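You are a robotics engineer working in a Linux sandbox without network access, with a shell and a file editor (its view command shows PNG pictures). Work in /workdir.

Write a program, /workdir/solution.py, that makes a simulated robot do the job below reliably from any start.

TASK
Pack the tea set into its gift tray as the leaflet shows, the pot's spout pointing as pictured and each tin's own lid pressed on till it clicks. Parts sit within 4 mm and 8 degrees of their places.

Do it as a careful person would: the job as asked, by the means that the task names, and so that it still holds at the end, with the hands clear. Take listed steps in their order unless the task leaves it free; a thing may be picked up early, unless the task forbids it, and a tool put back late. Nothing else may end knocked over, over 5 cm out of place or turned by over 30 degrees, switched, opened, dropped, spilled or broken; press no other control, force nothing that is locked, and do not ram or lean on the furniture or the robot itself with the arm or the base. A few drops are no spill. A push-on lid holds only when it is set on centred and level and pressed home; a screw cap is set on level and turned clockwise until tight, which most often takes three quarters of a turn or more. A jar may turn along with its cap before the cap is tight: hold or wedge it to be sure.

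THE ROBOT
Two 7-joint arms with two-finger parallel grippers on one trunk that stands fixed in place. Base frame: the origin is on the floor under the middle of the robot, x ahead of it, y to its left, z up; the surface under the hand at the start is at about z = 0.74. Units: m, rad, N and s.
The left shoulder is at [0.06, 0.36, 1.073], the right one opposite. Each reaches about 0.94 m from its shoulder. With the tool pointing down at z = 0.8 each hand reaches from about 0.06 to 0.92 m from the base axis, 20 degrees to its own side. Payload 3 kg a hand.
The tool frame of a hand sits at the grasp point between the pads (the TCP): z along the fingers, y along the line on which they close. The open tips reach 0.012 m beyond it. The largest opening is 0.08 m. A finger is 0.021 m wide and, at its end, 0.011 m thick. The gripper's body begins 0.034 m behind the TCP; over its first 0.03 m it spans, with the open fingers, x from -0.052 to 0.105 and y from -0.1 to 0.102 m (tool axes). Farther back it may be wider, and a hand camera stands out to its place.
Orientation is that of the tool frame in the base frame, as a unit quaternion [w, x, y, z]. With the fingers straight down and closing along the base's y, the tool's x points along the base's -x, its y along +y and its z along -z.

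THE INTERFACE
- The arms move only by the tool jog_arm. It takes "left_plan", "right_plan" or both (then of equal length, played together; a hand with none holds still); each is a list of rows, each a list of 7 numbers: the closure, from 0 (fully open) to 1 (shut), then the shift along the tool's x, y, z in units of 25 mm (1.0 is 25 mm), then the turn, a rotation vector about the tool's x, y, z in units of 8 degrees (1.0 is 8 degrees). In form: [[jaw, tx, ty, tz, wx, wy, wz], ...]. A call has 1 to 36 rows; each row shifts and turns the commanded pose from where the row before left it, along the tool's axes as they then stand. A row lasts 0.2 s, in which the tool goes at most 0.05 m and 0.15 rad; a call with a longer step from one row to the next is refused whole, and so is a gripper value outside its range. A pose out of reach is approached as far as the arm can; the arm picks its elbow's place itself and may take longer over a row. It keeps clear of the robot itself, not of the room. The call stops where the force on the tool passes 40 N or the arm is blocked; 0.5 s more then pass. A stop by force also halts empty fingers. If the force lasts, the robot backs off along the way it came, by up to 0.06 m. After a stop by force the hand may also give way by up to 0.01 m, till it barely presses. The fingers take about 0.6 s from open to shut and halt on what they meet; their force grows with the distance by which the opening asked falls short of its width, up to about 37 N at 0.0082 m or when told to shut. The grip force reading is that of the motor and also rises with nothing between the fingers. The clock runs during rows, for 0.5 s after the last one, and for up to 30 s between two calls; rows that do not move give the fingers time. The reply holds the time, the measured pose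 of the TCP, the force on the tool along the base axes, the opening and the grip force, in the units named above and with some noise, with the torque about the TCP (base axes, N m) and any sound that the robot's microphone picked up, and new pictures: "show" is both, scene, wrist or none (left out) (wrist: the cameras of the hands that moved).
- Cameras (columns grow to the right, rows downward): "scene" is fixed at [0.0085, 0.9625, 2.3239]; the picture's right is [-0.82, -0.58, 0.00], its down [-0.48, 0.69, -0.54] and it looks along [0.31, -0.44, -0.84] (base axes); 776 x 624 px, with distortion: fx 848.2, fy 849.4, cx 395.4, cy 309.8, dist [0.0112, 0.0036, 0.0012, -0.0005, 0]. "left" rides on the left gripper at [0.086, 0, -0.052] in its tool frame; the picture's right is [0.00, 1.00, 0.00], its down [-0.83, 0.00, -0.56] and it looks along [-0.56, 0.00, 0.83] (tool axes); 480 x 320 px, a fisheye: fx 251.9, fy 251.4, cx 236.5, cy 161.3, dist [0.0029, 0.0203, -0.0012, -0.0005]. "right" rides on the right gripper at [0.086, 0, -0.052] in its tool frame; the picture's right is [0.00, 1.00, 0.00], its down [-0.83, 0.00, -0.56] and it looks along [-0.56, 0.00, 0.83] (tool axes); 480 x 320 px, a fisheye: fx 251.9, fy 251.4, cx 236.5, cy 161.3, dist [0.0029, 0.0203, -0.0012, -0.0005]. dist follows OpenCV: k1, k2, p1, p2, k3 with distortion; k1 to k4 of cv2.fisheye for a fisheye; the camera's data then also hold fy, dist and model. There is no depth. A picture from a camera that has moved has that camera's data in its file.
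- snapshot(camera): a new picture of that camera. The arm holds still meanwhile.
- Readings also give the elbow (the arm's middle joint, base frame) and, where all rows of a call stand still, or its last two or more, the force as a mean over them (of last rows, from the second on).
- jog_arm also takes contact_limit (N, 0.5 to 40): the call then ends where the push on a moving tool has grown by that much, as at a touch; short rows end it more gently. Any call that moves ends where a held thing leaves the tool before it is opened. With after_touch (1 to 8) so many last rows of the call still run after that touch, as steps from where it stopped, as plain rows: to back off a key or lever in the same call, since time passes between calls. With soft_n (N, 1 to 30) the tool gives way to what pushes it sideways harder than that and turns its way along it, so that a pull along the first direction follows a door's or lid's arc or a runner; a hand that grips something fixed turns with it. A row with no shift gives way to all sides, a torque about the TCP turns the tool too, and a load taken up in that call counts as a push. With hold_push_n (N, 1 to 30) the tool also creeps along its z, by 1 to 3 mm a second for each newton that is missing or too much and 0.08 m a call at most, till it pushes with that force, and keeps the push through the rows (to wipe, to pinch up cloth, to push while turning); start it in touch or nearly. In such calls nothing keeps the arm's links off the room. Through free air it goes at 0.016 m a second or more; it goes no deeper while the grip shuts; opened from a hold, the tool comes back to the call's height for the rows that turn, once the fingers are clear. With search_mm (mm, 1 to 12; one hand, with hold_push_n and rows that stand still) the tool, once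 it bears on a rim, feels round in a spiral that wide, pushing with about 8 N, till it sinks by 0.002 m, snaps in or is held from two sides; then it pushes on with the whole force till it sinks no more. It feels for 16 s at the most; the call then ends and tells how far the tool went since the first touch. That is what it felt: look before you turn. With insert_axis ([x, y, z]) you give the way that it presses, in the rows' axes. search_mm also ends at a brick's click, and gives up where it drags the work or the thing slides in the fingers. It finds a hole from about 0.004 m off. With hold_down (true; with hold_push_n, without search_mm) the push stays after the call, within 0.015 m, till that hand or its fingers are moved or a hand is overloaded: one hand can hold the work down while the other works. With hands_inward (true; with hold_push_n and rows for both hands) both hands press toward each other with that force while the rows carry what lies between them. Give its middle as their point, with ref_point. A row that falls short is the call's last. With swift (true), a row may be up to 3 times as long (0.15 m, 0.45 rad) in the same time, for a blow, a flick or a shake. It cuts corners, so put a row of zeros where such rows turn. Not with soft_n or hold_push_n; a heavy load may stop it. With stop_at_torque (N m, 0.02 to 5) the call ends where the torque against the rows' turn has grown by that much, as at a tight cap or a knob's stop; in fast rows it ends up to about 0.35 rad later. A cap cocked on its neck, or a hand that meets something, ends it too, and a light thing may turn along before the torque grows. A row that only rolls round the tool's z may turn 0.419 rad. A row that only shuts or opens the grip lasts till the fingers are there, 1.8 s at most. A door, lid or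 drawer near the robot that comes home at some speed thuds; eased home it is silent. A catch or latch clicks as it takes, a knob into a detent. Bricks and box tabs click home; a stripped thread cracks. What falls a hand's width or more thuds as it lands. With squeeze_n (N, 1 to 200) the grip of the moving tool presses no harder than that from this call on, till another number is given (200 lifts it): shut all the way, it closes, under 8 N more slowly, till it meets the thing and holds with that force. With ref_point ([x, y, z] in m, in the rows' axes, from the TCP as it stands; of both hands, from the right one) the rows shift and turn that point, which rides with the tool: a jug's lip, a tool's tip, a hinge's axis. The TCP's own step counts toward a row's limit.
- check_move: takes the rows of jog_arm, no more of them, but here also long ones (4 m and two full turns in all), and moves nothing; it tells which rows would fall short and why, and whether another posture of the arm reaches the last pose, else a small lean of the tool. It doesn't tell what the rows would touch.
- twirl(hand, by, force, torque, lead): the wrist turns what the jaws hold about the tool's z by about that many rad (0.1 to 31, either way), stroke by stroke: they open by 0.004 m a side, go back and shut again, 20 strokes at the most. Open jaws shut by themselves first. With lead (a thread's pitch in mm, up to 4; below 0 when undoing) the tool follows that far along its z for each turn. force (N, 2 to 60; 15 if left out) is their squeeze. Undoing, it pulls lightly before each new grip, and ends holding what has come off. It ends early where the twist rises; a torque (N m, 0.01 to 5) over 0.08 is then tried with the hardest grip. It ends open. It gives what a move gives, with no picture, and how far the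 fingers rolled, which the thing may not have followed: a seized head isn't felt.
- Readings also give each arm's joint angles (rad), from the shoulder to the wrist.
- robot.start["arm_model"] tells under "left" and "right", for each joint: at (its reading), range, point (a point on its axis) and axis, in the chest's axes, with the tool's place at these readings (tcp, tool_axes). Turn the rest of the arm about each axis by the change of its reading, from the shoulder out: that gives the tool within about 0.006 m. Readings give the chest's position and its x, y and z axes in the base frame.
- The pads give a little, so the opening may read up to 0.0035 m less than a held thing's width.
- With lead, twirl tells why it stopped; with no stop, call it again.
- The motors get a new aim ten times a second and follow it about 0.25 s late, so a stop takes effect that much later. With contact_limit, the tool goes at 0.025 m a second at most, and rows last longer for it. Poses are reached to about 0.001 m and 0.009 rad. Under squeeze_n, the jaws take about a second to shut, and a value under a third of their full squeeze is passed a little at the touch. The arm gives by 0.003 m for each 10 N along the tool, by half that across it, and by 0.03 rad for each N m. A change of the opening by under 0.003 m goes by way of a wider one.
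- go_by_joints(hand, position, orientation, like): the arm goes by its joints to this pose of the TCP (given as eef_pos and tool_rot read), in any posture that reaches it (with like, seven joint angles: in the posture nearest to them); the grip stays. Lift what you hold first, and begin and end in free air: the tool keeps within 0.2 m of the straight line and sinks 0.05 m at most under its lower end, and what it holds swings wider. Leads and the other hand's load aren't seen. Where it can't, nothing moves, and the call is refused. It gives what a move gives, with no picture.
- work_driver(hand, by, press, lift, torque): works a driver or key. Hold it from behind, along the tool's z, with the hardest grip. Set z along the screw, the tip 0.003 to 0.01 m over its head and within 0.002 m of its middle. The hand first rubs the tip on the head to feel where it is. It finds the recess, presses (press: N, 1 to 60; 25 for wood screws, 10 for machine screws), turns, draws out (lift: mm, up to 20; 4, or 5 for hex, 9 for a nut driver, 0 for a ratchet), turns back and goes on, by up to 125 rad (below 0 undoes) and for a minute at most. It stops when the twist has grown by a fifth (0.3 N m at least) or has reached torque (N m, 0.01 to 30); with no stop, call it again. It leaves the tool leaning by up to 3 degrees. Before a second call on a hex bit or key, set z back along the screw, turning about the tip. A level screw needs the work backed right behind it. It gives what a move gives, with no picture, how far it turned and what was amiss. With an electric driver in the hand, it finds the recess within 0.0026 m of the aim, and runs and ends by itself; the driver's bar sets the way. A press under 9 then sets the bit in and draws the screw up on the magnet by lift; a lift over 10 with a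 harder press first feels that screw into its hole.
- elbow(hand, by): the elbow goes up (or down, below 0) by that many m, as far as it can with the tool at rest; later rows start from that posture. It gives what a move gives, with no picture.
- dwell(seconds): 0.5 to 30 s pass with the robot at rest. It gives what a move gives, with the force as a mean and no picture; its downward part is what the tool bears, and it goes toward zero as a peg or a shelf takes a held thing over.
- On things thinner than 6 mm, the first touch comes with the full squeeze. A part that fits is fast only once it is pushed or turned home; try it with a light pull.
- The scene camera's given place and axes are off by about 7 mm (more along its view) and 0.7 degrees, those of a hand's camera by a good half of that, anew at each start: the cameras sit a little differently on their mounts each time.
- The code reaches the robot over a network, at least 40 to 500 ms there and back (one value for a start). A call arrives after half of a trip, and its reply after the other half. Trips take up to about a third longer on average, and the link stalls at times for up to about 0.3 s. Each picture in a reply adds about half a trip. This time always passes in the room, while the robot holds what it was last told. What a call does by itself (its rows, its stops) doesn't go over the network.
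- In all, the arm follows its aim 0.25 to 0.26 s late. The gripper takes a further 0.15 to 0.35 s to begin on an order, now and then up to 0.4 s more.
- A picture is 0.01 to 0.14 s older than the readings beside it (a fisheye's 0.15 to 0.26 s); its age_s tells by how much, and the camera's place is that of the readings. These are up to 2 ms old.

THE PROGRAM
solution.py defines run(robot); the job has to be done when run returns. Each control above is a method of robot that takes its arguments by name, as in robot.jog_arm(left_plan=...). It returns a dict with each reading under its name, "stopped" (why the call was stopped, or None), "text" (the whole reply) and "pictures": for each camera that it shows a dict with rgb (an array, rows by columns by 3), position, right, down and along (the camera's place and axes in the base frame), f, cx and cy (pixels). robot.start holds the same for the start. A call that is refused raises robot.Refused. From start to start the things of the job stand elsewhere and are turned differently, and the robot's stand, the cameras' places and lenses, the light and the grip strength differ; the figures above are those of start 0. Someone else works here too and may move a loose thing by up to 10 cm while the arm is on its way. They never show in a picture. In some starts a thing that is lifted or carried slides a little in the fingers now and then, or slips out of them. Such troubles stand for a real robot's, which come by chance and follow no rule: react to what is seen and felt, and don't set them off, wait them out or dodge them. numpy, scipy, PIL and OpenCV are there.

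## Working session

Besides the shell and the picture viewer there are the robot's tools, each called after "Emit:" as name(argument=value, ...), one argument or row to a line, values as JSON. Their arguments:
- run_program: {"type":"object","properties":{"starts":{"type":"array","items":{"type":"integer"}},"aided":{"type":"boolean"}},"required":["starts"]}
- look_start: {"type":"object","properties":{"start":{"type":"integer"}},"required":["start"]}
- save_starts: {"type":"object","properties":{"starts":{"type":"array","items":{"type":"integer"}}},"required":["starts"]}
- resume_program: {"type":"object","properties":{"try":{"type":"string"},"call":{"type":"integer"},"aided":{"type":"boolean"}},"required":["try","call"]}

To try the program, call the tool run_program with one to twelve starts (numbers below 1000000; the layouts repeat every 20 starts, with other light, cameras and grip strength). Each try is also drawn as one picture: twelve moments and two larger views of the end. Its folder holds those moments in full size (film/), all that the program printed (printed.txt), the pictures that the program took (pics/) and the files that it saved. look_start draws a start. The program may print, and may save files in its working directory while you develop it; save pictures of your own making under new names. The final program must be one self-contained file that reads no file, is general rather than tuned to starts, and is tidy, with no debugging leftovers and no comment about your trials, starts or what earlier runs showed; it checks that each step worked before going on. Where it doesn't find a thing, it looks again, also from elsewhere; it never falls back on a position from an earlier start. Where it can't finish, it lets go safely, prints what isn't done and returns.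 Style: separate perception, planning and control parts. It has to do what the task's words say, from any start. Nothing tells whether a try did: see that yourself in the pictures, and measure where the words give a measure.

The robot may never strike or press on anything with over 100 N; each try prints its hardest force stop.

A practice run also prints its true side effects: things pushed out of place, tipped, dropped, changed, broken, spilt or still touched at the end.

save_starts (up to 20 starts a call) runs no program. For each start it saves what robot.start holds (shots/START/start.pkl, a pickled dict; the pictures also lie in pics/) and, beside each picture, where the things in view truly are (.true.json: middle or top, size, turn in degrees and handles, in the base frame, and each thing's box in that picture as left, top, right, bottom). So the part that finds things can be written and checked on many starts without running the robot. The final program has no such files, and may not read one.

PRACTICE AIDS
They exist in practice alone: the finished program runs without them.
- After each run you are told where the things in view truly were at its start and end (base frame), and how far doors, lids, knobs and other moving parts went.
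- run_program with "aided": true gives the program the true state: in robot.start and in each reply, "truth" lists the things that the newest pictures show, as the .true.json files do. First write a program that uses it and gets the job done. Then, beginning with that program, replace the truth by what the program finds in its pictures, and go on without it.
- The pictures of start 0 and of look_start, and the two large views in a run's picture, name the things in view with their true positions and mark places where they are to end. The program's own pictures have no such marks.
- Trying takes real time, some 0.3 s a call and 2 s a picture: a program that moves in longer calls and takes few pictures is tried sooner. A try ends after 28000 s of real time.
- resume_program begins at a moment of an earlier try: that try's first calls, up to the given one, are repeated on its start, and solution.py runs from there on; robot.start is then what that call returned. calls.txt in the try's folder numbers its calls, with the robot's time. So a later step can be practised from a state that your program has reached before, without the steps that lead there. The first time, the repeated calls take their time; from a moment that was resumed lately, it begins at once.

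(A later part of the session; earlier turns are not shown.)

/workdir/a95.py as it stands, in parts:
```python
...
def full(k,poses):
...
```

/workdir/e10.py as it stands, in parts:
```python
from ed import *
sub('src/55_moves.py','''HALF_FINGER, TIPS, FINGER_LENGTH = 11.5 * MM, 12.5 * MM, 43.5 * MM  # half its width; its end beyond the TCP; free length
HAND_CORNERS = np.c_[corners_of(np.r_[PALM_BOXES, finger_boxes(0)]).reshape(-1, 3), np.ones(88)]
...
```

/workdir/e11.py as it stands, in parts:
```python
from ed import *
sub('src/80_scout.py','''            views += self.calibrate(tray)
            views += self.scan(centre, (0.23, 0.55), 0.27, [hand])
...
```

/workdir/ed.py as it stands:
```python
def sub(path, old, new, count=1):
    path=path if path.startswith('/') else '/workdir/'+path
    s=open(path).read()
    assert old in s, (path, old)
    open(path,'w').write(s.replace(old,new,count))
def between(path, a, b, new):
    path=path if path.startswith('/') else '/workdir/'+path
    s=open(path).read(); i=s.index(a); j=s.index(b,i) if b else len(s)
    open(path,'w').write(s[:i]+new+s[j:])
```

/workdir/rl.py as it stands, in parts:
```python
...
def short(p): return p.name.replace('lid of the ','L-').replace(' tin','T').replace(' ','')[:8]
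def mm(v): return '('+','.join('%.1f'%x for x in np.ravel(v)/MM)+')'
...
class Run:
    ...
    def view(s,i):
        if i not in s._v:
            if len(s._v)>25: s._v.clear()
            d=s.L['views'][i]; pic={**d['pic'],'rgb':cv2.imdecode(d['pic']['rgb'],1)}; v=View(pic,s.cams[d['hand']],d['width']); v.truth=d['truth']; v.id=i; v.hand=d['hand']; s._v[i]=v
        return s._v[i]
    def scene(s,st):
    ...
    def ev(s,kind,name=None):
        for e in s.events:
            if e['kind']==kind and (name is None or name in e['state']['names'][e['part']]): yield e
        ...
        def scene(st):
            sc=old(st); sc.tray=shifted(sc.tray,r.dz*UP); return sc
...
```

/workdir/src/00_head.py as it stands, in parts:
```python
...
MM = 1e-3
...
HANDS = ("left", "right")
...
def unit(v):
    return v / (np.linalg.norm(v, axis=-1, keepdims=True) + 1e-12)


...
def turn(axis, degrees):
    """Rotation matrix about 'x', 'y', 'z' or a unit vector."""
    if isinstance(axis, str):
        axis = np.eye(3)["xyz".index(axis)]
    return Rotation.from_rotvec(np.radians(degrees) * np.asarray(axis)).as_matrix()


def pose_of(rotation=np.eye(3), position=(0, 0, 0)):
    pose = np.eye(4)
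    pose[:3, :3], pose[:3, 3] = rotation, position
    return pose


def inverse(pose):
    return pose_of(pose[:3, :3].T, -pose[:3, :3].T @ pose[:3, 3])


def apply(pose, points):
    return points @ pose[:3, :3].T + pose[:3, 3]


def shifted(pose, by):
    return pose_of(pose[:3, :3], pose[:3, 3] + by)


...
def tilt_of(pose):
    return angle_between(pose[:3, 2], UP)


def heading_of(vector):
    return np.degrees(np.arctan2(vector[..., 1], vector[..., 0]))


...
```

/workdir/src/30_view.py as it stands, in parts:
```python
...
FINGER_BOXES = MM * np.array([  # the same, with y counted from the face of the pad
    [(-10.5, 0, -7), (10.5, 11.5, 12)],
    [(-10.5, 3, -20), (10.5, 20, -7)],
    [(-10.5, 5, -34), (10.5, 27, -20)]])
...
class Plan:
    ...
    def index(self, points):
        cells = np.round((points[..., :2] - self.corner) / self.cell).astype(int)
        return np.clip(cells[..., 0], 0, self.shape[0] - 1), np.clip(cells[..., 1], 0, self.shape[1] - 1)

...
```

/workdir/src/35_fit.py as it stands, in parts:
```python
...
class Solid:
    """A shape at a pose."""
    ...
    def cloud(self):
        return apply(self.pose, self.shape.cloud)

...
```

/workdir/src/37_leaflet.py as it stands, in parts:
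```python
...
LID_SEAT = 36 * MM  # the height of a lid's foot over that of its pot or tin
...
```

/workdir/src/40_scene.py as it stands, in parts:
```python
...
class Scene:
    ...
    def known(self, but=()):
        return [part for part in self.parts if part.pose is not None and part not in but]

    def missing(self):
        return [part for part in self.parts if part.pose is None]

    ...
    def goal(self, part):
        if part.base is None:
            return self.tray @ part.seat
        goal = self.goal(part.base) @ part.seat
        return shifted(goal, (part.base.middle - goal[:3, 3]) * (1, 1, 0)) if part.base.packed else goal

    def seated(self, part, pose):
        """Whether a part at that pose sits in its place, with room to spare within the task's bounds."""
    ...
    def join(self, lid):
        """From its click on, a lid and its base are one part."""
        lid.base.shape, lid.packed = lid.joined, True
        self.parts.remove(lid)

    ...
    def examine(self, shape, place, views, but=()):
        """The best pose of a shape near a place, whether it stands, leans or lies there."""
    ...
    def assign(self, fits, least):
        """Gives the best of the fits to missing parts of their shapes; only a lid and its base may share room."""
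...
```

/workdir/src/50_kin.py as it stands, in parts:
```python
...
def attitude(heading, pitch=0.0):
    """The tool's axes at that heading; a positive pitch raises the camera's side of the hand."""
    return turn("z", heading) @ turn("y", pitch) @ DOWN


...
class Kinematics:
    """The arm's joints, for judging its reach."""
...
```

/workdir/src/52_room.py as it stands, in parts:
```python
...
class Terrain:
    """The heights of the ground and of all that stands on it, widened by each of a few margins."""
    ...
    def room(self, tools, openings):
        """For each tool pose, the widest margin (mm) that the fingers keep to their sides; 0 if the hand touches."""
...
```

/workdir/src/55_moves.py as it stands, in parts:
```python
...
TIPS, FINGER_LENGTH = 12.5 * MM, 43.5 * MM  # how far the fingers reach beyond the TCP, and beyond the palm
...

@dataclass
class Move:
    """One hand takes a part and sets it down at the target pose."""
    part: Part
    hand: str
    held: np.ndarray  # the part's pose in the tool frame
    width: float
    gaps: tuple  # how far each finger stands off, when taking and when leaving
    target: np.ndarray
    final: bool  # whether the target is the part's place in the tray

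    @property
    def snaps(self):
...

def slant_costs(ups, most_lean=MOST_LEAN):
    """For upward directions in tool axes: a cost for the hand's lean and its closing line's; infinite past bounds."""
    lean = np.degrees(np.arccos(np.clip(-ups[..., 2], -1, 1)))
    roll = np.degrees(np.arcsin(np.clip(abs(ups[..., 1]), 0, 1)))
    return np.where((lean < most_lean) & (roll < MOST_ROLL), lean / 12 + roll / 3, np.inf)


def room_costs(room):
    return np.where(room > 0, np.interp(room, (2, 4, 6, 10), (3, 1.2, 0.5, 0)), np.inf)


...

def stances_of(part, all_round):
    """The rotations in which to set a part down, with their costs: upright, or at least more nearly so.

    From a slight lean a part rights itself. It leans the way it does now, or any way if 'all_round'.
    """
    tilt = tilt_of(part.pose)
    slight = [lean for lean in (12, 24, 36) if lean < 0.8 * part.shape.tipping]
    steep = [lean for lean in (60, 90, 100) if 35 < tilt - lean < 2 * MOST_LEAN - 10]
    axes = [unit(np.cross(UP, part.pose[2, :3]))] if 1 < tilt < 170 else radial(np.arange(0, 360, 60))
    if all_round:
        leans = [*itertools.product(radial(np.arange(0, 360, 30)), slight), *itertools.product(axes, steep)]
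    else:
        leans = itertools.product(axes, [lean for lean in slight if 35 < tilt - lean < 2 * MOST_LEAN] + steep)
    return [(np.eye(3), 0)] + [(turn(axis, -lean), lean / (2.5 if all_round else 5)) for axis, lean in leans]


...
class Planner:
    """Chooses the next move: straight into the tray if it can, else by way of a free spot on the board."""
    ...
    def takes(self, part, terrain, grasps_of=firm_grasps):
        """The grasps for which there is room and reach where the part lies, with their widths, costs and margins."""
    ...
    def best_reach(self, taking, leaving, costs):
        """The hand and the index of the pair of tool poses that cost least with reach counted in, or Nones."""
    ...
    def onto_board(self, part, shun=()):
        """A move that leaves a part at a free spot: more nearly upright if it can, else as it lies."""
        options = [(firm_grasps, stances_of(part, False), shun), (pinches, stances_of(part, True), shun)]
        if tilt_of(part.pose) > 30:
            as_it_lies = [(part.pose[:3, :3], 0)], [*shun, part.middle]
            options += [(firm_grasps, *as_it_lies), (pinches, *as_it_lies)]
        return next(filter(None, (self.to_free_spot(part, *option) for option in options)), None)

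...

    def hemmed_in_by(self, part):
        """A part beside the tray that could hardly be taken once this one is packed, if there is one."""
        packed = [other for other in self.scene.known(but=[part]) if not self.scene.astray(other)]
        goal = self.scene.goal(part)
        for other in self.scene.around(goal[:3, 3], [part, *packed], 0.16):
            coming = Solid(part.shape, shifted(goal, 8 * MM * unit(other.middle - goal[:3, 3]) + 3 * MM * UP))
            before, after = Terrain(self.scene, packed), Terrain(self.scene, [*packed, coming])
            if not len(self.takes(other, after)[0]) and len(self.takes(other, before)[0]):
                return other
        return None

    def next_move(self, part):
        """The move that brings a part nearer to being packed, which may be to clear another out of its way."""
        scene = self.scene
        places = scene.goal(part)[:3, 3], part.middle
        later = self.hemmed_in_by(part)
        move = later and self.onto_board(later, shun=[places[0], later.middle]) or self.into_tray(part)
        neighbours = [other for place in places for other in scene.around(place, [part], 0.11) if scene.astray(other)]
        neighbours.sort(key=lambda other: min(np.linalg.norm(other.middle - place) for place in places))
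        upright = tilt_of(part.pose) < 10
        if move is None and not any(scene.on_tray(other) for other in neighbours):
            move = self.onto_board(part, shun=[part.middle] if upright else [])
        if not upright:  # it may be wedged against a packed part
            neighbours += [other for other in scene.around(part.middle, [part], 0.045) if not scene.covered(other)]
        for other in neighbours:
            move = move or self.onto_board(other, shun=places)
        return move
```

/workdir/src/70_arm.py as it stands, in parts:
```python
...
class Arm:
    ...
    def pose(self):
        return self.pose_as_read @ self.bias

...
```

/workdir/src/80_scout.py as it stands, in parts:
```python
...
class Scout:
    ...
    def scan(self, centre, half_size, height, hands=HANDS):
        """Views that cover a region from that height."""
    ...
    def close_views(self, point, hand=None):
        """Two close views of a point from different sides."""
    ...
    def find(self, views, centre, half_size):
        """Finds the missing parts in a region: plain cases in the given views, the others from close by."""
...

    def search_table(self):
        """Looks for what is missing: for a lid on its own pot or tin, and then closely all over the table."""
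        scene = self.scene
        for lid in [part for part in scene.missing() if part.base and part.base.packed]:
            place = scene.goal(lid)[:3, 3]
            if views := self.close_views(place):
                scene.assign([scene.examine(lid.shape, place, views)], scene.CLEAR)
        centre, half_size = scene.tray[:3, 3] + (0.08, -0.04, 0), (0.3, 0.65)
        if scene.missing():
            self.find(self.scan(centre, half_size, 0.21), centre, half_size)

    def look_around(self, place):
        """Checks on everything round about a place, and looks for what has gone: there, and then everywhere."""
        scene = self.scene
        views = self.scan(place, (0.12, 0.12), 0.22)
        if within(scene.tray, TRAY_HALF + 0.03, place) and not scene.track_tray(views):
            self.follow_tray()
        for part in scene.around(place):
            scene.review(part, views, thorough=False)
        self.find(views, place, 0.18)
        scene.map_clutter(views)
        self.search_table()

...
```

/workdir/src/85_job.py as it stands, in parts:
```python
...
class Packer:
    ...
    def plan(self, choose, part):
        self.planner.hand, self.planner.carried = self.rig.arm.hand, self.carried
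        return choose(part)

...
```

```bash
cd /workdir && cat dev_tail.py chaos_tail.py; cat t14.py; cat t7.py; cat final.py; ls runs | tail -25
```

```text
# ---- development logging (not part of the final program)
import pickle, time, traceback
FLIP_TEST=False; BUDGET=3900
LOG=dict(views=[],events=[],text=[]); SHEET=[]; T0=time.time(); DEV={}
TN={'pot':'small clay pot','lid of the pot':'small clay pot lid','jug':'cream sharing jug','scoop':'bamboo leaf scoop','tortoise':'clay tortoise',**{f'{c} tin':f'small {c} tin' for c in('red','green','black')},**{f'lid of the {c} tin':f'{c} tin lid' for c in('red','green','black')}}
def tname(p): return TN.get(p.name) or p.name.split('(')[1][:-1]+' tasting cup'
def short(p): return p.name.replace('lid of the ','L-').replace(' tin','T').replace(' ','')[:8]
def say(*a): LOG['text'].append('%4.0f '%(time.time()-T0)+' '.join(map(str,a)))
def mm(v): return '('+','.join('%.1f'%x for x in np.ravel(v)/MM)+')'
def vs_truth(p,pose,view):
    tt=[t for t in (getattr(view,'truth',None) or []) if t['name']==tname(p)]
    if not tt or pose is None: return ''
    m=apply(pose,p.shape.centre); t=min(tt,key=lambda t:np.linalg.norm(m-t['centre']))
    return 'err%s tilt %.0f/%.0f'%(mm(m-t['centre']),tilt_of(pose),t.get('tilt',0))+(' yaw %.0f'%wrapped(heading_of(pose[:3,0])-t['yaw'],p.shape.period) if p.shape.period else '')
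def crop(v,solids,point,label,half=.05,size=200):
    c=v.project(point); r=half*v.focal[0]/np.linalg.norm(v.eye-point); k=size/2/r
    M=np.array([[k,0,size/2-k*c[0]],[0,k,size/2-k*c[1]]])
    im=np.clip(cv2.warpAffine(v.balanced*130,M,(size,size),flags=cv2.INTER_CUBIC),0,255).astype(np.uint8)
    for s in solids:
        if s.pose is None: continue
        p=s.shape.outline(apply(inverse(s.pose),v.eye))[0]
        for a in (v.project(apply(s.pose,p))@M[:,:2].T+M[:,2])[::2]: cv2.circle(im,tuple(int(round(x)) for x in a),0,(0,255,255),-1)
    cv2.putText(im,label,(2,12),0,.42,(255,255,0),1); SHEET.append(im)
def state(sc): return dict(tray=sc.tray,names=[p.name for p in sc.parts],poses=[p.pose for p in sc.parts],packed=[p.packed for p in sc.parts])
def wrap(cls,name):
    def deco(f):
        old=getattr(cls,name); setattr(cls,name,lambda self,*a,**k:f(old,self,*a,**k))
    return deco
@wrap(Arm,'look')
def _(old,self):
    r=self._call(self.robot.snapshot,camera=self.hand); pic=r['pictures'][self.hand]; v=View(pic,self.camera,self.width); v.truth=r.get('truth'); v.id=len(LOG['views']); DEV['view']=v
    LOG['views'].append(dict(pic={**pic,'rgb':cv2.imencode('.jpg',np.asarray(pic['rgb']),[cv2.IMWRITE_JPEG_QUALITY,96,cv2.IMWRITE_JPEG_SAMPLING_FACTOR,cv2.IMWRITE_JPEG_SAMPLING_FACTOR_444])[1]},hand=self.hand,width=self.width,truth=v.truth,pose=self.pose_as_read))
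    self.bias=inverse(self.pose_as_read)@v.tool; return v
@wrap(Arm,'_call')
def _(old,self,control,**o):
    try: r=old(self,control,**o)
    except Setback as e: say('   REFUSED',e); raise
    o={k:v for k,v in o.items() if 'plan' not in k}
    if r.get('heard') or 'hold_push_n' in o or (r.get('stopped') and 'as much as' not in r['stopped']): say('   reply',o,r.get('stopped'),'heard',r.get('heard'),'F',self.reading('force'),'at',mm(self.pose[:3,3]),'w %.1f'%(self.width/MM))
    if r.get('truth'):
        for t in r['truth']:
            if 'cup' not in t['name']:
                c=DEV.setdefault('seen',{}).get(t['name']); DEV['seen'][t['name']]=np.array(t['centre']); m=DEV['packer'].carried or DEV.get('last'); DEV['last']=m
                if c is not None and np.linalg.norm(c-t['centre'])>.005 and not (m and tname(m.part)==t['name']): say('   TRUTH moved',t['name'],c,t['centre'])
    LOG.setdefault('joints',[]).append((time.time()-T0,r.get('clock'),self.hand,self.pose,self.reading('joint angles'),self.reading('elbow'),self.width))
    return r
@wrap(Arm,'raise_elbow')
def _(old,self):
    a,j=self.elbow_sway(),self.reading('joint angles'); old(self); say('   elbow',self.hand,'%.2f>%.2f'%(a,self.elbow_sway()),np.round(j,1),np.round(self.reading('joint angles'),1))
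@wrap(Arm,'can_follow')
def _(old,self,path):
    ok=old(self,path)
    if not ok:
        try: t=self.robot.check_move(**{f"{self.hand}_plan": self._rows(path,stride=1.0,swivel=1.0)+self._still(1)})['text']
        except Exception as e: t=repr(e)
        say('   CANNOT',self.hand,np.round(self.reading('joint angles'),1),'to',path[-1][:3,3].round(2),'roll %.0f'%self.body.roll(path[-1]),t.replace('\n',' ')[:330])
    return ok
@wrap(Arm,'feel')
def _(old,self,goal,*a,**k):
    t=old(self,goal,*a,**k)
    if t or a[:1]!=(self.GUARDED,): say('   feel touched',t,'miss',mm((self.pose-goal)[:3,3]),'F',self.reading('force'))
    return t
@wrap(Arm,'grip')
def _(old,self,f):
    old(self,f); say('   grip w %.1f f %.1f'%(self.width/MM,self.reading('grasp_force')))
def fitlog(kind):
    def f(old,self,part,views,*a,**k):
        vs=views if isinstance(views,list) else [views]; before=part.pose; st=state(self); r=old(self,part,views,*a,**k); res=part if r is None else r
        LOG['events'].append(dict(kind=kind,part=self.parts.index(part),views=[v.id for v in vs],state=st,pose=res.pose,score=res.score,args=a,kw=k))
        if kind=='review' and not k.get('thorough') and res.pose is not None and not st['packed'][self.parts.index(part)]: return r
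        if not vs or kind=='refit' and DEV.get('inreview'): return r
        d=mm(apply(res.pose,part.shape.centre)-apply(before,part.shape.centre)) if res.pose is not None else 'GONE'
        say('  ',kind,short(part),'v%d %.2f moved'%(vs[0].id,res.score),d,'tilt %.0f'%tilt_of(res.pose) if res.pose is not None else '',vs_truth(part,res.pose,vs[0]))
        if len(SHEET)<200: crop(vs[0],[res],apply(before,part.shape.centre),'%s %s %.2f v%d'%(kind[:4],short(part),res.score,vs[0].id))
        return r
    return f
wrap(Scene,'remeasure')(fitlog('refit')); wrap(Scene,'fit_held')(fitlog('held'))
@wrap(Scene,'review')
def _(old,self,*a,**k):
    DEV['inreview']=1
    try: return old(self,*a,**k)
    finally: DEV['inreview']=0
wrap(Scene,'review')(fitlog('review'))
@wrap(Scene,'examine')
def _(old,self,shape,place,views,but=()):
    st=state(self); r=old(self,shape,place,views,but); p=next(p for p in self.parts if p.shape is shape)
    LOG['events'].append(dict(kind='examine',part=self.parts.index(p),views=[v.id for v in views],state=st,place=place,but=[self.parts.index(b) for b in but],pose=r.pose,score=r.score))
    if not DEV.get('inreview'): say('   examine',short(p),'v%d'%views[0].id,np.round(place[:2],2),'%.2f'%r.score,'' if r.pose is None else 'tilt %.0f'%tilt_of(r.pose),vs_truth(p,r.pose,views[0]))
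    return r
@wrap(Scene,'track_tray')
def _(old,self,views):
    t=self.tray; st=state(self); ok=old(self,views); LOG['events'].append(dict(kind='track',views=[v.id for v in views],state=st,tray=self.tray,ok=ok))
    say('   track v%d'%views[0].id,ok,mm((self.tray-t)[:3,3]),'yaw %.1f'%heading_of(self.tray[:3,0])); return ok
@wrap(Scene,'seated')
def _(old,self,part,pose):
    ok=old(self,part,pose); m=inverse(self.goal(part))@pose
    if np.linalg.norm(m[:3,3])<.03: say('   seated',short(part),ok,mm(m[:3,3]),'tilt %.1f yaw %.1f'%(tilt_of(m),wrapped(heading_of(m[:3,0]),part.shape.period or 1)))
    return ok
@wrap(Scout,'survey')
def _(old,self):
    sc=old(self); say('survey',sc.tray[:3,3].round(4),len(LOG['views']),'views;',' '.join('%s %.2f%s'%(short(p),p.score,'' if p.pose is not None and tilt_of(p.pose)<3 else '!' if p.pose is None else ' t%.0f'%tilt_of(p.pose)) for p in sc.parts))
    if FLIP_TEST:
        k=int(abs(sum(self.rig.arms['left'].robot.start['left_eef_pos']))*1e4)%9; lid=[p for p in sc.parts if p.clicks][k%3]
        if k<3 and lid.pose is not None and tilt_of(lid.pose)<30: lid.pose=flipped(lid.shape,lid.pose); say('FLIP TEST',lid.name); print('FLIP TEST',lid.name)
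    LOG['survey']=dict(state(sc),board=sc.board,board_half=sc.board_half,colourful=sc.colourful,leaflet=sc.leaflet); return sc
@wrap(Packer,'attempt')
def _(old,self,f,*a):
    DEV['n']=DEV.get('n',0)+1
    if (time.time()-T0>BUDGET or DEV['n']>110) and not DEV.get('abort'): DEV['abort']=1; raise RuntimeError('DEV ABORT')
    say('==',f.__name__ if f.__name__!='<lambda>' else 'check' if not a else '',*[short(p) if isinstance(p,Part) else np.round(p,2) for p in a]); return old(self,f,*a)
@wrap(Packer,'back_off')
def _(old,self,e):
    say('   SETBACK',type(e).__name__,e); return old(self,e)
@wrap(Arm,'untwist')
def _(old,self):
    j=self.reading('joint angles'); old(self); say('   untwist',self.hand,np.round(j,1),np.round(self.reading('joint angles'),1))
@wrap(Packer,'take')
def _(old,self,m,views):
    a,b=m.part.pose@inverse(m.held),m.target@inverse(m.held)
    say('   move',short(m.part),m.hand,'final' if m.final else 'SPOT '+str(m.target[:2,3].round(2)),'from',m.part.middle[:2].round(2),'pitch %.0f>%.0f head %.0f>%.0f w %.1f gaps'%(*[np.sign(x[2,0])*(180-tilt_of(x)) for x in(a,b)],*[heading_of(-x[:3,0]) for x in(a,b)],m.width/MM),mm(m.gaps))
    return old(self,m,views)
@wrap(Scout,'check_tray')
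def _(old,self):
    old(self); say('  ',' '.join('%s %.2f%s'%(short(p),p.score,'' if p.packed else '!') for p in self.scene.parts))
@wrap(Packer,'run')
def _(old,self):
    DEV['packer']=self; return old(self)
_run=run
def run(robot):
    try: _run(robot)
    except BaseException: print(traceback.format_exc()[-900:]); say(traceback.format_exc())
    p=DEV['packer']; LOG['cameras']={h:(a.camera.mount,a.camera.error,a.camera.grey) for h,a in p.rig.arms.items()}; LOG['start']={k:v for k,v in robot.start.items() if k!='pictures'}
    if p.scene: LOG['end']=state(p.scene)
    DEV['fin']=time.time(); say('end: cpu %.0f s, %d views'%(time.process_time(),len(LOG['views']))); print(LOG['text'][-1])
    open('dev.txt','w').write('\n'.join(LOG['text'])+'\n'); pickle.dump(LOG,open('log.pkl','wb'))
    for k in range(0,len(SHEET),48):
        S=SHEET[k:k+48]; S+=[S[0]*0]*(-len(S)%8); cv2.imwrite('sheet%d.png'%(k//48),np.vstack([np.hstack(S[i:i+8]) for i in range(0,len(S),8)])[...,::-1])
# ---- development only: let parts go in mid-carry to practise the recovery
BUDGET=3600
CH=dict(done=set(),rng=None)
@wrap(Packer,'deliver')
def _(old,self,move):
    if CH['rng'] is None:
        CH['rng']=rng=np.random.default_rng(int(abs(sum(self.rig.arms['left'].robot.start['left_eef_pos']))*1e5))
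        names=[p.name for p in leaflet_parts()]
        CH['want']={'pot',*rng.choice(['lid of the pot','jug',names[3+rng.integers(3)],names[6+rng.integers(3)]],2,replace=False),*rng.choice(['scoop','tortoise',names[11+rng.integers(6)]],2,replace=False)}
    rng,part,arm=CH['rng'],move.part,self.rig.arm
    if move.final and part.name in CH['want'] and part.name not in CH['done']:
        CH['done'].add(part.name); a=arm.pose; b=move.target@inverse(move.held); load=apply(move.held,part.shape.cloud[:300])
        for _ in range(30):
            t=rng.uniform(.25,.9); xy=a[:3,3]*(1-t)+b[:3,3]*t+rng.normal(size=3)*.008
            pitch=rng.choice([-1,1])*rng.uniform(25,50)
            g=pose_of(attitude(arm.body.roll(a if rng.random()<.5 else b),pitch),xy); g=shifted(g,UP*self.rig.terrain([part]).rise([g],OPENING,load,10,15*MM)[0])
            if arm.body.solve([g])[0]>.15 and within(self.scene.tray,TRAY_HALF+.03,xy):
                try: self.rig.approach(g,move)
                except OutOfReach: continue
                arm.open_to(min(move.width+.02,OPENING),wait=True); arm.rise(.05); arm.grip(15); say('   CHAOS drop',short(part),xy[:2].round(2),'pitch %.0f'%pitch); print('CHAOS',short(part))
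                raise Slipped('test drop')
    return old(self,move)
"""planner test: parts dropped over edges, pockets and other parts. t14.py NAMES N [seed]"""
from t13 import *
import t13
def field_of(sc,but):
    pl=Plan(sc.tray[:3,3],np.array([.45,.6]),MM); h=sc.ground(pl.xy).astype(np.float32); loc=apply(inverse(sc.tray),np.dstack([pl.xy,np.full(pl.shape,sc.tray[2,3])]))
    for x,y,r in POCKETS.values(): h[np.hypot(loc[...,0]-x*MM,loc[...,1]-y*MM)<r*MM]-=POCKET_DEPTH
    h[(abs(loc[...,0]-SLOT[0]*MM)<.057)&(abs(loc[...,1]-SLOT[1]*MM)<.0135)]-=SLOT_DEPTH
    top=np.zeros_like(h)
    for q in sc.known([but]):
        c=apply(q.pose,q.shape.points); np.maximum.at(top,pl.index(c),c[:,2])
    return pl,np.maximum(h,cv2.morphologyEx(top,cv2.MORPH_CLOSE,np.ones((4,4))))
def com_of(p):
    c=p.shape.cloud.mean(0)
    return UP*.0118 if p.name=='tortoise' else c
def roll_down(p,pose,F,rng):
    pl,h=F; P=p.shape.points[::2]; com=com_of(p)
    def rest(pose):
        c=apply(pose,P); g=h[pl.index(c)]-c[:,2]; return shifted(pose,UP*g.max()),c[g>g.max()-.0004]+UP*g.max()
    pose,touch=rest(pose); fails=0
    for _ in range(900):
        piv=touch[rng.integers(len(touch))]; d=apply(pose,com)-piv
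        ax=unit(unit(np.cross(UP,d))+rng.normal(size=3)*rng.choice([.1,.6,2])); q,t=rest(nudged(pose,np.r_[rng.normal(size=2)*.0001,0,ax*np.radians(rng.choice([1,3,6]))],piv))
        if apply(q,com)[2]<apply(pose,com)[2]-1e-5: pose,touch,fails=q,t,0
        else:
            fails+=1
            if fails>60: break
    return pose
def case(name,seed):
    rng=np.random.default_rng(seed+1000*len(name)); sc,pl=load_scene(rng.integers(20))
    p=[p for p in sc.parts if name==short(p)[:len(name)]]; p=p[rng.integers(len(p))]
    for q in sc.parts[:sc.parts.index(p)]: q.pose=sc.goal(q); q.packed=True
    for q in list(sc.parts):
        if q.packed and q.clicks: sc.join(q)
    f=f'cache/drop_{name}_{seed}.pkl'
    if not os.path.exists(f):
        F=field_of(sc,p); a,b=p.middle,sc.goal(p)[:3,3]
        for _ in range(40):
            t=rng.uniform(0,1); xy=(a*t+b*(1-t))[:2]+rng.normal(size=2)*.006
            R=turn(radial(rng.uniform(0,360)),abs(rng.normal())*(8 if seed%2 else 35))@turn('z',rng.uniform(0,360))
            pose=roll_down(p,placed(p.shape,R,np.r_[xy,.8]),F,rng)
            if tilt_of(pose)>8 and apply(pose,p.shape.cloud)[:,2].min()<sc.tray[2,3]+.004: break
        pickle.dump(pose,open(f,'wb'))
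    p.pose=pickle.load(open(f,'rb'))
    return sc,pl,p,'z%.0f'%((p.cloud[:,2].min()-sc.board_top)/MM)+('T' if sc.on_tray(p) else '')
def play(sc,pl,p,most=7):
    out=[]; rng=np.random.default_rng(0)
    for k in range(most):
        m=pl.next_move(p)
        if m is None: return False,out+['NONE']
        a,b=m.part.pose@inverse(m.held),m.target@inverse(m.held); la,lb=[np.sign(x[2,0])*(180-tilt_of(x)) for x in(a,b)]
        ra,rb=[np.degrees(np.arcsin(x[2,1])) for x in (a,b)]; ob=np.degrees(np.arcsin(abs(m.held[1,2])))
        out.append(('' if m.part is p else short(m.part))+'(%.0f/%.0f>%.0f/%.0f)'%(la,ra,lb,rb)+('ob%.0f'%ob if 1<ob<89 else '')+('' if m.final else 't%.0f'%tilt_of(m.target))); pl.hand=m.hand
        if m.final: return True,out
        q=m.part; q.packed=False; q.pose=m.target
        if tilt_of(q.pose)>1:
            q.pose=roll_down(q,q.pose,field_of(sc,q),rng)
            if tilt_of(q.pose)<4: q.pose=pose_of(swing(q.pose[:3,2],UP)@q.pose[:3,:3],np.r_[q.pose[:2,3],sc.board_top])
            out[-1]+='>%.0f'%tilt_of(q.pose)
    return False,out+['LOOP']
if __name__=='__main__':
    s0=int(sys.argv[3]) if len(sys.argv)>3 else 0
    for name in sys.argv[1].split(','):
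        good=0; T=[]
        for seed in range(s0,s0+int(sys.argv[2])):
            sc,pl,p,where=(t13.case if os.environ.get('ANY') else case)(name,seed); t=tilt_of(p.pose); T.append(round(t)); t0=time.time(); ok,out=play(sc,pl,p); good+=ok
            if not ok or len(out)>3 or os.environ.get('V'): print('  ',name,seed,where,'t%.0f'%t,'OK' if ok else 'FAIL','%.0fs'%(time.time()-t0),' '.join(out)[:150],flush=True)
        print(name,good,'of',sys.argv[2],sorted(T),flush=True)
from rl import *
import sys,time
def scene_of(s):
    V,cams,tray,q,T,d=load(s); sc=Scene(tray); sc.board,sc.board_half,cl,P=pickle.load(open(f'cache/scene{s}.pkl','rb'))
    for p,(a,b) in zip(sc.parts,P): p.pose,p.score=a,b
    W=[v for v in V if v.tag in('first','cal','survey')]
    # repair wrong survey poses from the truth
    used=[]
    for p in sc.parts:
        tt=[t for t in T if t['name']==tname(p) and not any(t is u for u in used)]
        if not tt: continue
        t=min(tt,key=lambda t:np.linalg.norm(p.middle-t['centre'])) if p.pose is not None else tt[0]; used.append(t)
        if t.get('tilt',0)<3: p.pose=placed(p.shape,turn('z',t['yaw']),np.array(t['centre']))
        elif p.pose is None or abs(tilt_of(p.pose)-t['tilt'])>8 or np.linalg.norm(p.middle-t['centre'])>.008:
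            c=np.array(t['centre']); f=sc.examine(p.shape,c,best_views(V,c,3),but=[p]); p.pose=f.pose; print('   re-examined',short(p),'%.2f t%.0f/%d'%(f.score,tilt_of(f.pose),t['tilt']))
    sc.find_leaflet(W); sc.map_clutter(W)
    return sc,d
if __name__=='__main__':
  for s in map(int,sys.argv[1:]):
    f=f'cache/plan{s}.pkl'
    if not os.path.exists(f):
        sc,d=scene_of(s); pickle.dump((sc.tray,sc.board,sc.board_half,sc.colourful,sc.leaflet,[p.pose for p in sc.parts],{k:v for k,v in d['start'].items() if k!='pictures'}),open(f,'wb'))
    tray,b,bh,c,l,P,start=pickle.load(open(f,'rb')); sc=Scene(tray); sc.board,sc.board_half,sc.colourful,sc.leaflet=b,bh,c,l
    for p,a in zip(sc.parts,P): p.pose=a
    pl=Planner(sc,{h:Kinematics(start,h) for h in HANDS}); out=[]; t0=time.time()
    for p in sc.parts:
        for k in range(5):
            m=pl.next_move(p)
            if m is None: out.append('!!'+short(p)+' NONE'); p.pose=sc.goal(p); p.packed=True; break
            a,b=m.part.pose@inverse(m.held),m.target@inverse(m.held); la,lb=[np.sign(x[2,0])*(180-tilt_of(x)) for x in(a,b)]
            o=short(m.part)+':'+m.hand[0]
            if abs(la)>3 or abs(lb)>3: o+='(%.0f>%.0f)'%(la,lb)
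            if min(m.gaps)<4.5*MM: o+='[g%.0f/%.0f]'%tuple(np.array(m.gaps)/MM)
            if not m.final: o='~'+o+'t%.0f>%.0f'%(tilt_of(m.part.pose),tilt_of(m.target))
            if len(o)>len(short(m.part))+2: out.append(o)
            pl.hand=m.hand; m.part.pose=m.target
            if m.final: p.packed=True; break
            if tilt_of(m.target)<30: m.part.pose=pose_of(swing(m.target[:3,2],UP)@m.target[:3,:3],np.r_[m.target[:2,3],sc.board_top])
        else: out.append('!!'+short(p)+' LOOP'); p.pose=sc.goal(p); p.packed=True
    print(s,'%.0fs'%(time.time()-t0),' '.join(out),flush=True)
"""true end places of a run's parts in the tray frame (tray fitted to the parts themselves)"""
from rl import *
import sys,json
def last_truth(r):
    out={}
    for d in r.L['views']:
        tt=d['truth'] or []
        if len(tt)>=10: out=tt
    return out
for d in sorted(glob.glob('runs/%s*'%sys.argv[1])):
    r=Run(d[5:]); tray=r.L['end']['tray']; seen={}
    for v in r.L['views'][-7:]:
        for t in v['truth'] or []:
            m=apply(inverse(tray),np.array(t['centre']))
            c=[p for p in PARTS if tname(p)==t['name'] and p.base is None]
            if c:
                p=min(c,key=lambda p:np.linalg.norm(p.seat[:2,3]-m[:2]))
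                if np.linalg.norm(p.seat[:2,3]-m[:2])<.02: seen[p]=t
    A=np.array([p.seat[:2,3] for p in seen if p.name!='scoop']); B=np.array([t['centre'][:2] for p,t in seen.items() if p.name!='scoop'])
    U,_,V=np.linalg.svd((B-B.mean(0)).T@(A-A.mean(0))); R=U@V; o=B.mean(0)-R@A.mean(0); yaw=heading_of(R[:,0])
    print(d[-3:],'tray',mm(o),'%.1f'%yaw,'| est',mm(tray[:2,3]-o),' '.join('%s%s%s'%(short(p)[:5],mm(R.T@(t['centre'][:2]-o)-p.seat[:2,3]),'y%.0f'%wrapped(t['yaw']-yaw,p.shape.period) if p.shape.period else '') for p,t in seen.items() if 'cup' not in p.name))
017_start506
017_start508
017_start512
017_start514
017_start518
018_start600
018_start603
018_start604
018_start607
018_start611
018_start613
018_start615
018_start617
018_start618
018_start619
019_start621
019_start622
019_start625
019_start626
019_start628
019_start629
019_start630
019_start632
019_start634
019_start636
```

```bash
cd /workdir && sed -n 1,30p src/30_view.py; grep -n "scoop" runs/019_start634/dev.txt | head -20; cat > a101.py <<'E'
from rl import *
r=Run('019_start634'); e=list(r.ev('review','scoop'))[-1]; sc=r.scene(e['state']); p=sc.parts[e['part']]
print('scoop',mm(apply(inverse(sc.tray),p.middle)),heading_of((inverse(sc.tray)@p.pose)[:3,0]),tilt_of(p.pose),'board',mm(sc.board_half),mm((inverse(sc.tray)@sc.board)[:3,3]),heading_of((inverse(sc.tray)@sc.board)[:3,0]))
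for q in sc.parts: print(short(q),q.packed,mm(apply(inverse(sc.tray),q.middle)) if q.pose is not None else None, '%.3f'%q.cloud[:,2].max())
pl=Planner(sc,{h:Kinematics(r.L['start'],h) for h in HANDS})
T=Terrain(sc,sc.known([p])); p0=p.pose
for d in range(0,90,10):
    p.pose=shifted(p0,sc.tray[:3,1]*d*MM); print(d,len(pl.takes(p,T)[0]),len(pl.takes(p,T,pinches)[0]))
E
python a101.py; grep -h "TRUTH moved" runs/01[5-9]*/dev.txt | awk '{print $4,$5,$6}' | sort | uniq -c | sort -rn | head -20
```

```text
# ======================================================================================
# Perception: cameras
# ======================================================================================

OPENING = 0.08
PALM_BOXES = MM * np.array([  # lowest and highest corner in the tool frame
    [(-35, -102, -46), (35, 102, -34)],
    [(-53, -102, -120), (53, 102, -46)],
    [(-53, -53, -260), (53, 53, -120)],
    [(68, -20, -85), (96, 20, -44)],
    [(96, -20, -95), (115, 20, -56)]])
FINGER_BOXES = MM * np.array([  # the same, with y counted from the face of the pad
    [(-10.5, 0, -7), (10.5, 11.5, 12)],
    [(-10.5, 3, -20), (10.5, 20, -7)],
    [(-10.5, 5, -34), (10.5, 27, -20)]])


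def finger_boxes(width):
    boxes = FINGER_BOXES + [0, width / 2, 0]
    return np.concatenate([boxes, np.sort(boxes * [1, -1, 1], axis=1)])


def corners_of(boxes):
    picks = np.array(list(itertools.product((0, 1), repeat=3)))
    return boxes[:, picks, np.arange(3)]


def given_pose(picture):
    axes = np.array([picture["right"], picture["down"], picture["along"]], float).T
26: 263 survey [0.4949 0.055  0.7711] 36 views; pot 0.74 L-pot 0.85 t33 jug 0.65 redT 0.72 greenT 0.71 blackT 0.69 L-redT 0.85 L-greenT 0.73 L-blackT 0.77 t30 scoop 0.77 tortoise 0.68 cup1(gre 0.80 cup2(whi 0.83 cup3(blu 0.86 cup4(blu 0.86 cup5(whi 0.70 t65 cup6(gre 0.78
54: 429    review scoop v46 0.88 moved (-0.3,0.6,-0.9) tilt 0 err(-0.3,1.2,-0.9) tilt 0/0 yaw -0
55: 430    move scoop right SPOT [ 0.67 -0.17] from [0.66 0.06] pitch 0>0 head 90>90 w 26.0 gaps (7.0,7.0)
56: 437    TRUTH moved bamboo leaf scoop [0.66  0.055 0.759] [0.634, 0.135, 0.759]
57: 440    refit scoop v48 0.50 moved (-0.4,0.0,0.0) tilt 0 err(25.3,-78.8,-0.9) tilt 0/0 yaw 1
58: 440    SETBACK Setback the scoop may no longer be where it was
60: 464    review scoop v49 0.30 moved GONE  
159: 956 == advance scoop
168:1034 == advance scoop
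169:1047    review scoop v93 0.88 moved (0.1,0.0,0.0) tilt 0 err(1.1,-0.4,-0.8) tilt 0/0 yaw -0
170:1048    SETBACK Setback no hand can take the scoop
171:1052 == advance scoop
172:1065    review scoop v95 0.86 moved (-0.0,0.0,-0.0) tilt 0 err(1.1,-0.4,-0.8) tilt 0/0 yaw -0
173:1068    SETBACK Setback no hand can take the scoop
174:1072 == advance scoop
175:1084    review scoop v97 0.86 moved (0.1,0.1,-0.0) tilt 0 err(1.2,-0.3,-0.8) tilt 0/0 yaw -0
176:1086    SETBACK Setback no hand can take the scoop
177:1092 == advance scoop
178:1106    review scoop v99 0.87 moved (0.1,-0.0,0.0) tilt 0 err(1.3,-0.4,-0.8) tilt 0/0 yaw -0
179:1109    SETBACK Setback no hand can take the scoop
scoop (-80.1,140.0,-12.4) 178.97494789585375 0.014903338699050627 board (406.5,178.5) (-0.3,38.8,-19.2) -179.99612106449703
pot True (-112.6,58.1,9.5) 0.802
L-pot True (-112.2,56.8,37.1) 0.821
jug True (-20.5,65.8,14.2) 0.812
redT True (40.6,63.6,13.1) 0.810
greenT True (92.7,63.8,13.1) 0.809
blackT True (145.2,63.2,13.1) 0.809
scoop False (-80.1,140.0,-12.4) 0.766
tortoise True (-11.4,-5.5,4.0) 0.791
cup1(gre True (-144.8,-69.6,4.8) 0.793
cup2(whi True (-87.3,-68.4,4.8) 0.793
cup3(blu True (-27.3,-69.4,4.8) 0.793
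cup4(blu True (29.9,-69.0,4.8) 0.793
cup5(whi True (84.2,-69.5,4.8) 0.793
cup6(gre True (143.4,-70.9,4.8) 0.793
0 0 0
10 0 16
20 0 22
30 0 27
40 0 31
50 8 68
60 16 124
70 16 172
80 12 131
      7 small clay pot
      5 bamboo leaf scoop
      3 small black tin
      3 black tin lid
      2 green tin lid
      2 clay tortoise [0.542
      1 yellow rope brass
      1 small red tin
      1 red tin lid
      1 clay tortoise [0.631
      1 clay tortoise [0.594
      1 clay tortoise [0.475
```

```bash
cd /workdir && cat > a102.py <<'E'
from rl import *
import sys
for d in sorted(glob.glob('runs/01[789]*'))[int(sys.argv[1])::2]:
    r=Run(d[5:]); out=[]
    for name in ('pot','red tin','black tin'):
        for e in r.ev('review'):
            if e['state']['names'][e['part']]==name and e['kw'].get('thorough') and e['pose'] is not None and tilt_of(e['pose'])<3 and len(e['views'])>1:
                sc=r.scene(e['state']); p=sc.parts[e['part']]; p.pose=e['pose']
                lid=next((q for q in sc.parts if q.base is p),None)
                if lid is None or lid.packed: continue
                lid.pose=None; V=[r.view(i) for i in e['views']]; place=p.middle
                sc.floors=lambda place,but=():[p.cloud[:,2].max()-6.5*MM]
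                f=sc.examine(lid.shape,place,V)
                out.append('%s %.2f t%.0f dz%.0f'%(short(p),f.score,tilt_of(f.pose),(f.pose[2,3]-p.pose[2,3]-LID_SEAT)/MM) if f.pose is not None else short(p)+' none'); break
    E=[e for e in r.ev('review','lid of the pot') if e['state']['packed'][e['part']] and len(e['views'])>1]
    if E:
        e=E[-1]; sc=r.scene(e['state']); lid=sc.parts[e['part']]; lid.pose=None; lid.packed=False; V=[r.view(i) for i in e['views']]
        f=sc.examine(lid.shape,sc.goal(lid)[:3,3],V); out.append('| REAL %.2f (review %.2f) seated %s t%.0f'%(f.score,e['score'],sc.seated(lid,f.pose),tilt_of(f.pose)))
    print(d[5:],'  '.join(out),flush=True)
E
(timeout 550 python a102.py 0 > o0.txt &  timeout 550 python a102.py 1 > o1.txt; wait); sort o0.txt o1.txt; grep -n "def agreement" -A32 src/35_fit.py
```

```text
017_start501 pot 0.43 t23 dz-5  redT none  | REAL 0.63 (review 0.63) seated True t0
017_start504 pot 0.40 t35 dz-5  redT none  blackT none  | REAL 0.64 (review 0.64) seated True t0
017_start505 pot 0.37 t20 dz-5  redT none  blackT none  | REAL 0.76 (review 0.77) seated True t0
017_start506 pot 0.35 t136 dz15  redT none  blackT none  | REAL 0.47 (review 0.63) seated True t0
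017_start508 pot 0.33 t0 dz-1  redT 0.33 t0 dz-22  blackT 0.35 t0 dz-24  | REAL 0.60 (review 0.68) seated True t0
017_start512 pot 0.33 t149 dz12  redT none  | REAL 0.61 (review 0.65) seated True t0
017_start514 pot 0.41 t29 dz-3  redT 0.25 t96 dz16  blackT none  | REAL 0.61 (review 0.66) seated True t0
017_start518 pot 0.45 t25 dz-6  redT none  blackT none  | REAL 0.63 (review 0.65) seated True t0
018_start600 pot 0.45 t21 dz-4  redT none  blackT none  | REAL 0.73 (review 0.77) seated True t0
018_start603 redT none  blackT 0.37 t0 dz-22  | REAL 0.58 (review 0.59) seated True t0
018_start604 pot 0.41 t20 dz-5  redT none  blackT none  | REAL 0.63 (review 0.71) seated True t0
018_start607 pot 0.38 t139 dz12  redT none  blackT none  | REAL 0.58 (review 0.61) seated True t0
018_start611 pot 0.35 t0 dz-2  redT none  blackT none  | REAL 0.62 (review 0.69) seated True t0
018_start613 pot 0.41 t20 dz-5  redT none  blackT none  | REAL 0.69 (review 0.71) seated True t0
018_start615 pot 0.41 t40 dz-4  redT none  blackT none  | REAL 0.62 (review 0.64) seated True t0
018_start617 pot 0.43 t13 dz-5  redT none  blackT none  | REAL 0.61 (review 0.63) seated True t0
018_start618 pot 0.42 t97 dz11  redT none  blackT none  | REAL 0.68 (review 0.68) seated True t0
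018_start619 pot 0.39 t14 dz-6  redT none  blackT none  | REAL 0.65 (review 0.63) seated True t0
019_start621 pot 0.41 t22 dz-4  redT 0.33 t0 dz-23  blackT none  | REAL 0.60 (review 0.61) seated True t0
019_start622 pot 0.41 t23 dz-4  redT none  blackT none  | REAL 0.65 (review 0.68) seated True t0
019_start625 pot 0.33 t0 dz1  redT none  blackT none
019_start626 pot 0.44 t21 dz-4  redT none  blackT none  | REAL 0.66 (review 0.65) seated True t0
019_start628 pot 0.44 t20 dz-6  redT 0.44 t0 dz-26  blackT none  | REAL 0.73 (review 0.72) seated True t0
019_start629 pot 0.43 t23 dz-2  redT none  blackT none  | REAL 0.67 (review 0.78) seated True t0
019_start630 pot 0.42 t19 dz-5  blackT none  | REAL 0.66 (review 0.67) seated True t0
019_start632 pot 0.24 t0 dz1  redT none  | REAL 0.58 (review 0.63) seated True t0
019_start634 pot 0.33 t8 dz2  redT 0.18 t60 dz22  blackT 0.30 t0 dz-23  | REAL 0.59 (review 0.62) seated True t0
019_start636 redT 0.49 t0 dz-23  blackT none  | REAL 0.58 (review 0.61) seated True t0
128:def agreement(shape, pose, views, others=()):
129-    """How well the views bear a pose out (0 to 1): edges on its contour, its colours inside and not outside."""
130-    edges, spill, weight, inside = 0.0, 0.0, 0.0, []
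131-    for view in views:
132-        contour = Contour(shape, pose, view, 1.6 * MM, others)
133-        if contour.visible < 0.15:
134-            continue
135-        face, materials = shape.face(apply(inverse(pose), view.eye))
136-        samples = []
137-        for points, materials in ((apply(pose, face), materials), fringe(shape, pose, view)):
138-            pixels = view.project(points)
139-            seen = view.sees(pixels) & ~hidden(points, view.eye, others)
140-            samples.append((materials[seen], view.share(materials[seen], pixels[seen])))
141-        inside.append(samples[0])
142-        spill += contour.visible * samples[1][1].sum() / max(len(samples[1][1]), 1)
143-        edges += contour.visible * contour.matches().mean()
144-        weight += contour.visible
145-    if not inside:
146-        return 0.0
147-    materials, shares = map(np.concatenate, zip(*inside))
148-    counts = np.bincount(materials)
149-    votes = np.minimum(counts, 30)
150-    filling = np.exp(votes @ np.log((np.bincount(materials, shares) + 0.5) / (counts + 1)) / max(votes.sum(), 1))
151-    return edges / max(weight, 0.4) * np.sqrt(filling * (1 - spill / weight))
152-
153-
154-def slide(shape, pose, views):
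155-    """Slides a pose over the ground to where the shape's colours fill it best; also returns how well they do."""
156-    steps = np.linspace(-0.55, 0.55, 11) * shape.reach
157-    shifts = np.stack(np.meshgrid(steps, steps, 0), -1).reshape(-1, 3)
158-    total, weight = 0, 0.3
159-    for view in views:
160-        face, materials = shape.face(apply(inverse(pose), view.eye), 120)
```

```bash
cd /workdir && rm -rf src_bak9 && cp -r src src_bak9 && cat > e1.py <<'E'
from ed import *
between('src/80_scout.py','    def search_table(self):','    def look_around(self, place):','''    def search_table(self):
        """Looks for what is missing: for a lid on its own pot or tin, and then closely all over the table."""
        scene, on_bases = self.scene, {}
        for lid in [part for part in scene.missing() if part.base and part.base.packed]:
            place = scene.goal(lid)[:3, 3]
            if views := self.close_views(place):
                on_bases[lid] = scene.examine(lid.shape, place, views)
        scene.assign(on_bases.values(), scene.CLEAR)
        centre, half_size = scene.tray[:3, 3] + (0.08, -0.04, 0), (0.3, 0.65)
        if scene.missing():
            self.find(self.scan(centre, half_size, 0.21), centre, half_size)
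        for lid, fit in on_bases.items():  # a lid hardly stands out from its base: less will do if it is nowhere else
            if lid.pose is None and fit.score > scene.LIKELY and (fit.pose - scene.goal(lid))[2, 3] > -2 * MM:
                lid.pose, lid.score = fit.pose, fit.score

''')
sub('src/55_moves.py','''def slant_costs(ups''','''@dataclass
class Drag:
    """One hand dips its fingertips into the scoop's trough and draws it sideways."""
    part: Part
    hand: str
    tool: np.ndarray  # the tool's pose in the part's frame
    shift: np.ndarray

    OPENING = 30 * MM


def slant_costs(ups''')
sub('src/55_moves.py','''def stances_of(part, all_round):''','''def hooks(side):
    """Tool poses in the scoop's frame that lean to one side of it, with the lower edges of the tips in its trough."""
    tools = []
    for heading, pitch in itertools.product((90, -90), (25, 15)):
        rotation = turn("x", -side * pitch) @ attitude(heading)
        edge = rotation @ (-np.sign(rotation[2, 0]) * FINGER_BOXES[0, 1, 0], 0, TIPS)
        tools.append(pose_of(rotation, (0, side * 3 * MM, 8 * MM) - edge))
    return np.array(tools)


def stances_of(part, all_round):''')
sub('src/55_moves.py','''            move = move or self.onto_board(other, shun=places)
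        return move
''','''            move = move or self.onto_board(other, shun=places)
        return move or (self.drag_clear(part) if part.shape.long and upright else None)
''')
sub('src/55_moves.py','''    def hemmed_in_by(self, part):''','''    def drag_clear(self, part):
        """The shortest drag after which there is room to grip the scoop, for when it lies close along something."""
        terrain = Terrain(self.scene, self.scene.known(but=[part]))
        for distance, side in itertools.product((25 * MM, 40 * MM, 55 * MM), (1, -1)):
            shift = side * distance * unit(part.pose[:3, 1] * (1, 1, 0))
            moved = Solid(part.shape, shifted(part.pose, shift))
            under = terrain.heights[2][self.scene.plan.index(np.r_[moved.cloud, moved.cloud - shift / 2])]
            if abs(under - part.pose[2, 3]).max() < 3 * MM and len(self.takes(moved, terrain, pinches)[0]):
                tools = hooks(side)
                starts, ends = part.pose @ tools, moved.pose @ tools
                costs = sum(room_costs(terrain.room(poses, np.full(len(poses), Drag.OPENING))) for poses in (starts, ends))
                hand, best = self.best_reach(starts, ends, costs + starts[:, 2, 2] * -20)
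                if hand:
                    return Drag(part, hand, tools[best], shift)
        return None

    def hemmed_in_by(self, part):''')
E
cat ed.py; grep -n "class Solid" -A22 src/35_fit.py
```

```text
def sub(path, old, new, count=1):
    path=path if path.startswith('/') else '/workdir/'+path
    s=open(path).read()
    assert old in s, (path, old)
    open(path,'w').write(s.replace(old,new,count))
def between(path, a, b, new):
    path=path if path.startswith('/') else '/workdir/'+path
    s=open(path).read(); i=s.index(a); j=s.index(b,i) if b else len(s)
    open(path,'w').write(s[:i]+new+s[j:])
8:class Solid:
9-    """A shape at a pose."""
10-    shape: Shape
11-    pose: np.ndarray = None
12-    score: float = 0.0
13-
14-    @property
15-    def middle(self):
16-        return apply(self.pose, self.shape.centre)
17-
18-    @property
19-    def cloud(self):
20-        return apply(self.pose, self.shape.cloud)
21-
22-    def hides(self, points, eye, margin=1.5 * MM):
23-        """Whether it stands between each point and the eye, or nearly so."""
24-        back = inverse(self.pose)
25-        points, eye = apply(back, points), apply(back, eye)
26-        rays, towards = unit(eye - points), self.shape.centre - points
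27-        aside = towards - rays * np.maximum((towards * rays).sum(1), 0)[:, None]
28-        near = np.linalg.norm(aside, axis=1) < self.shape.reach + margin
29-        if near.any():
30-            near[near] = self.shape.blocks(points[near] + margin * unit(aside[near]), eye)
```

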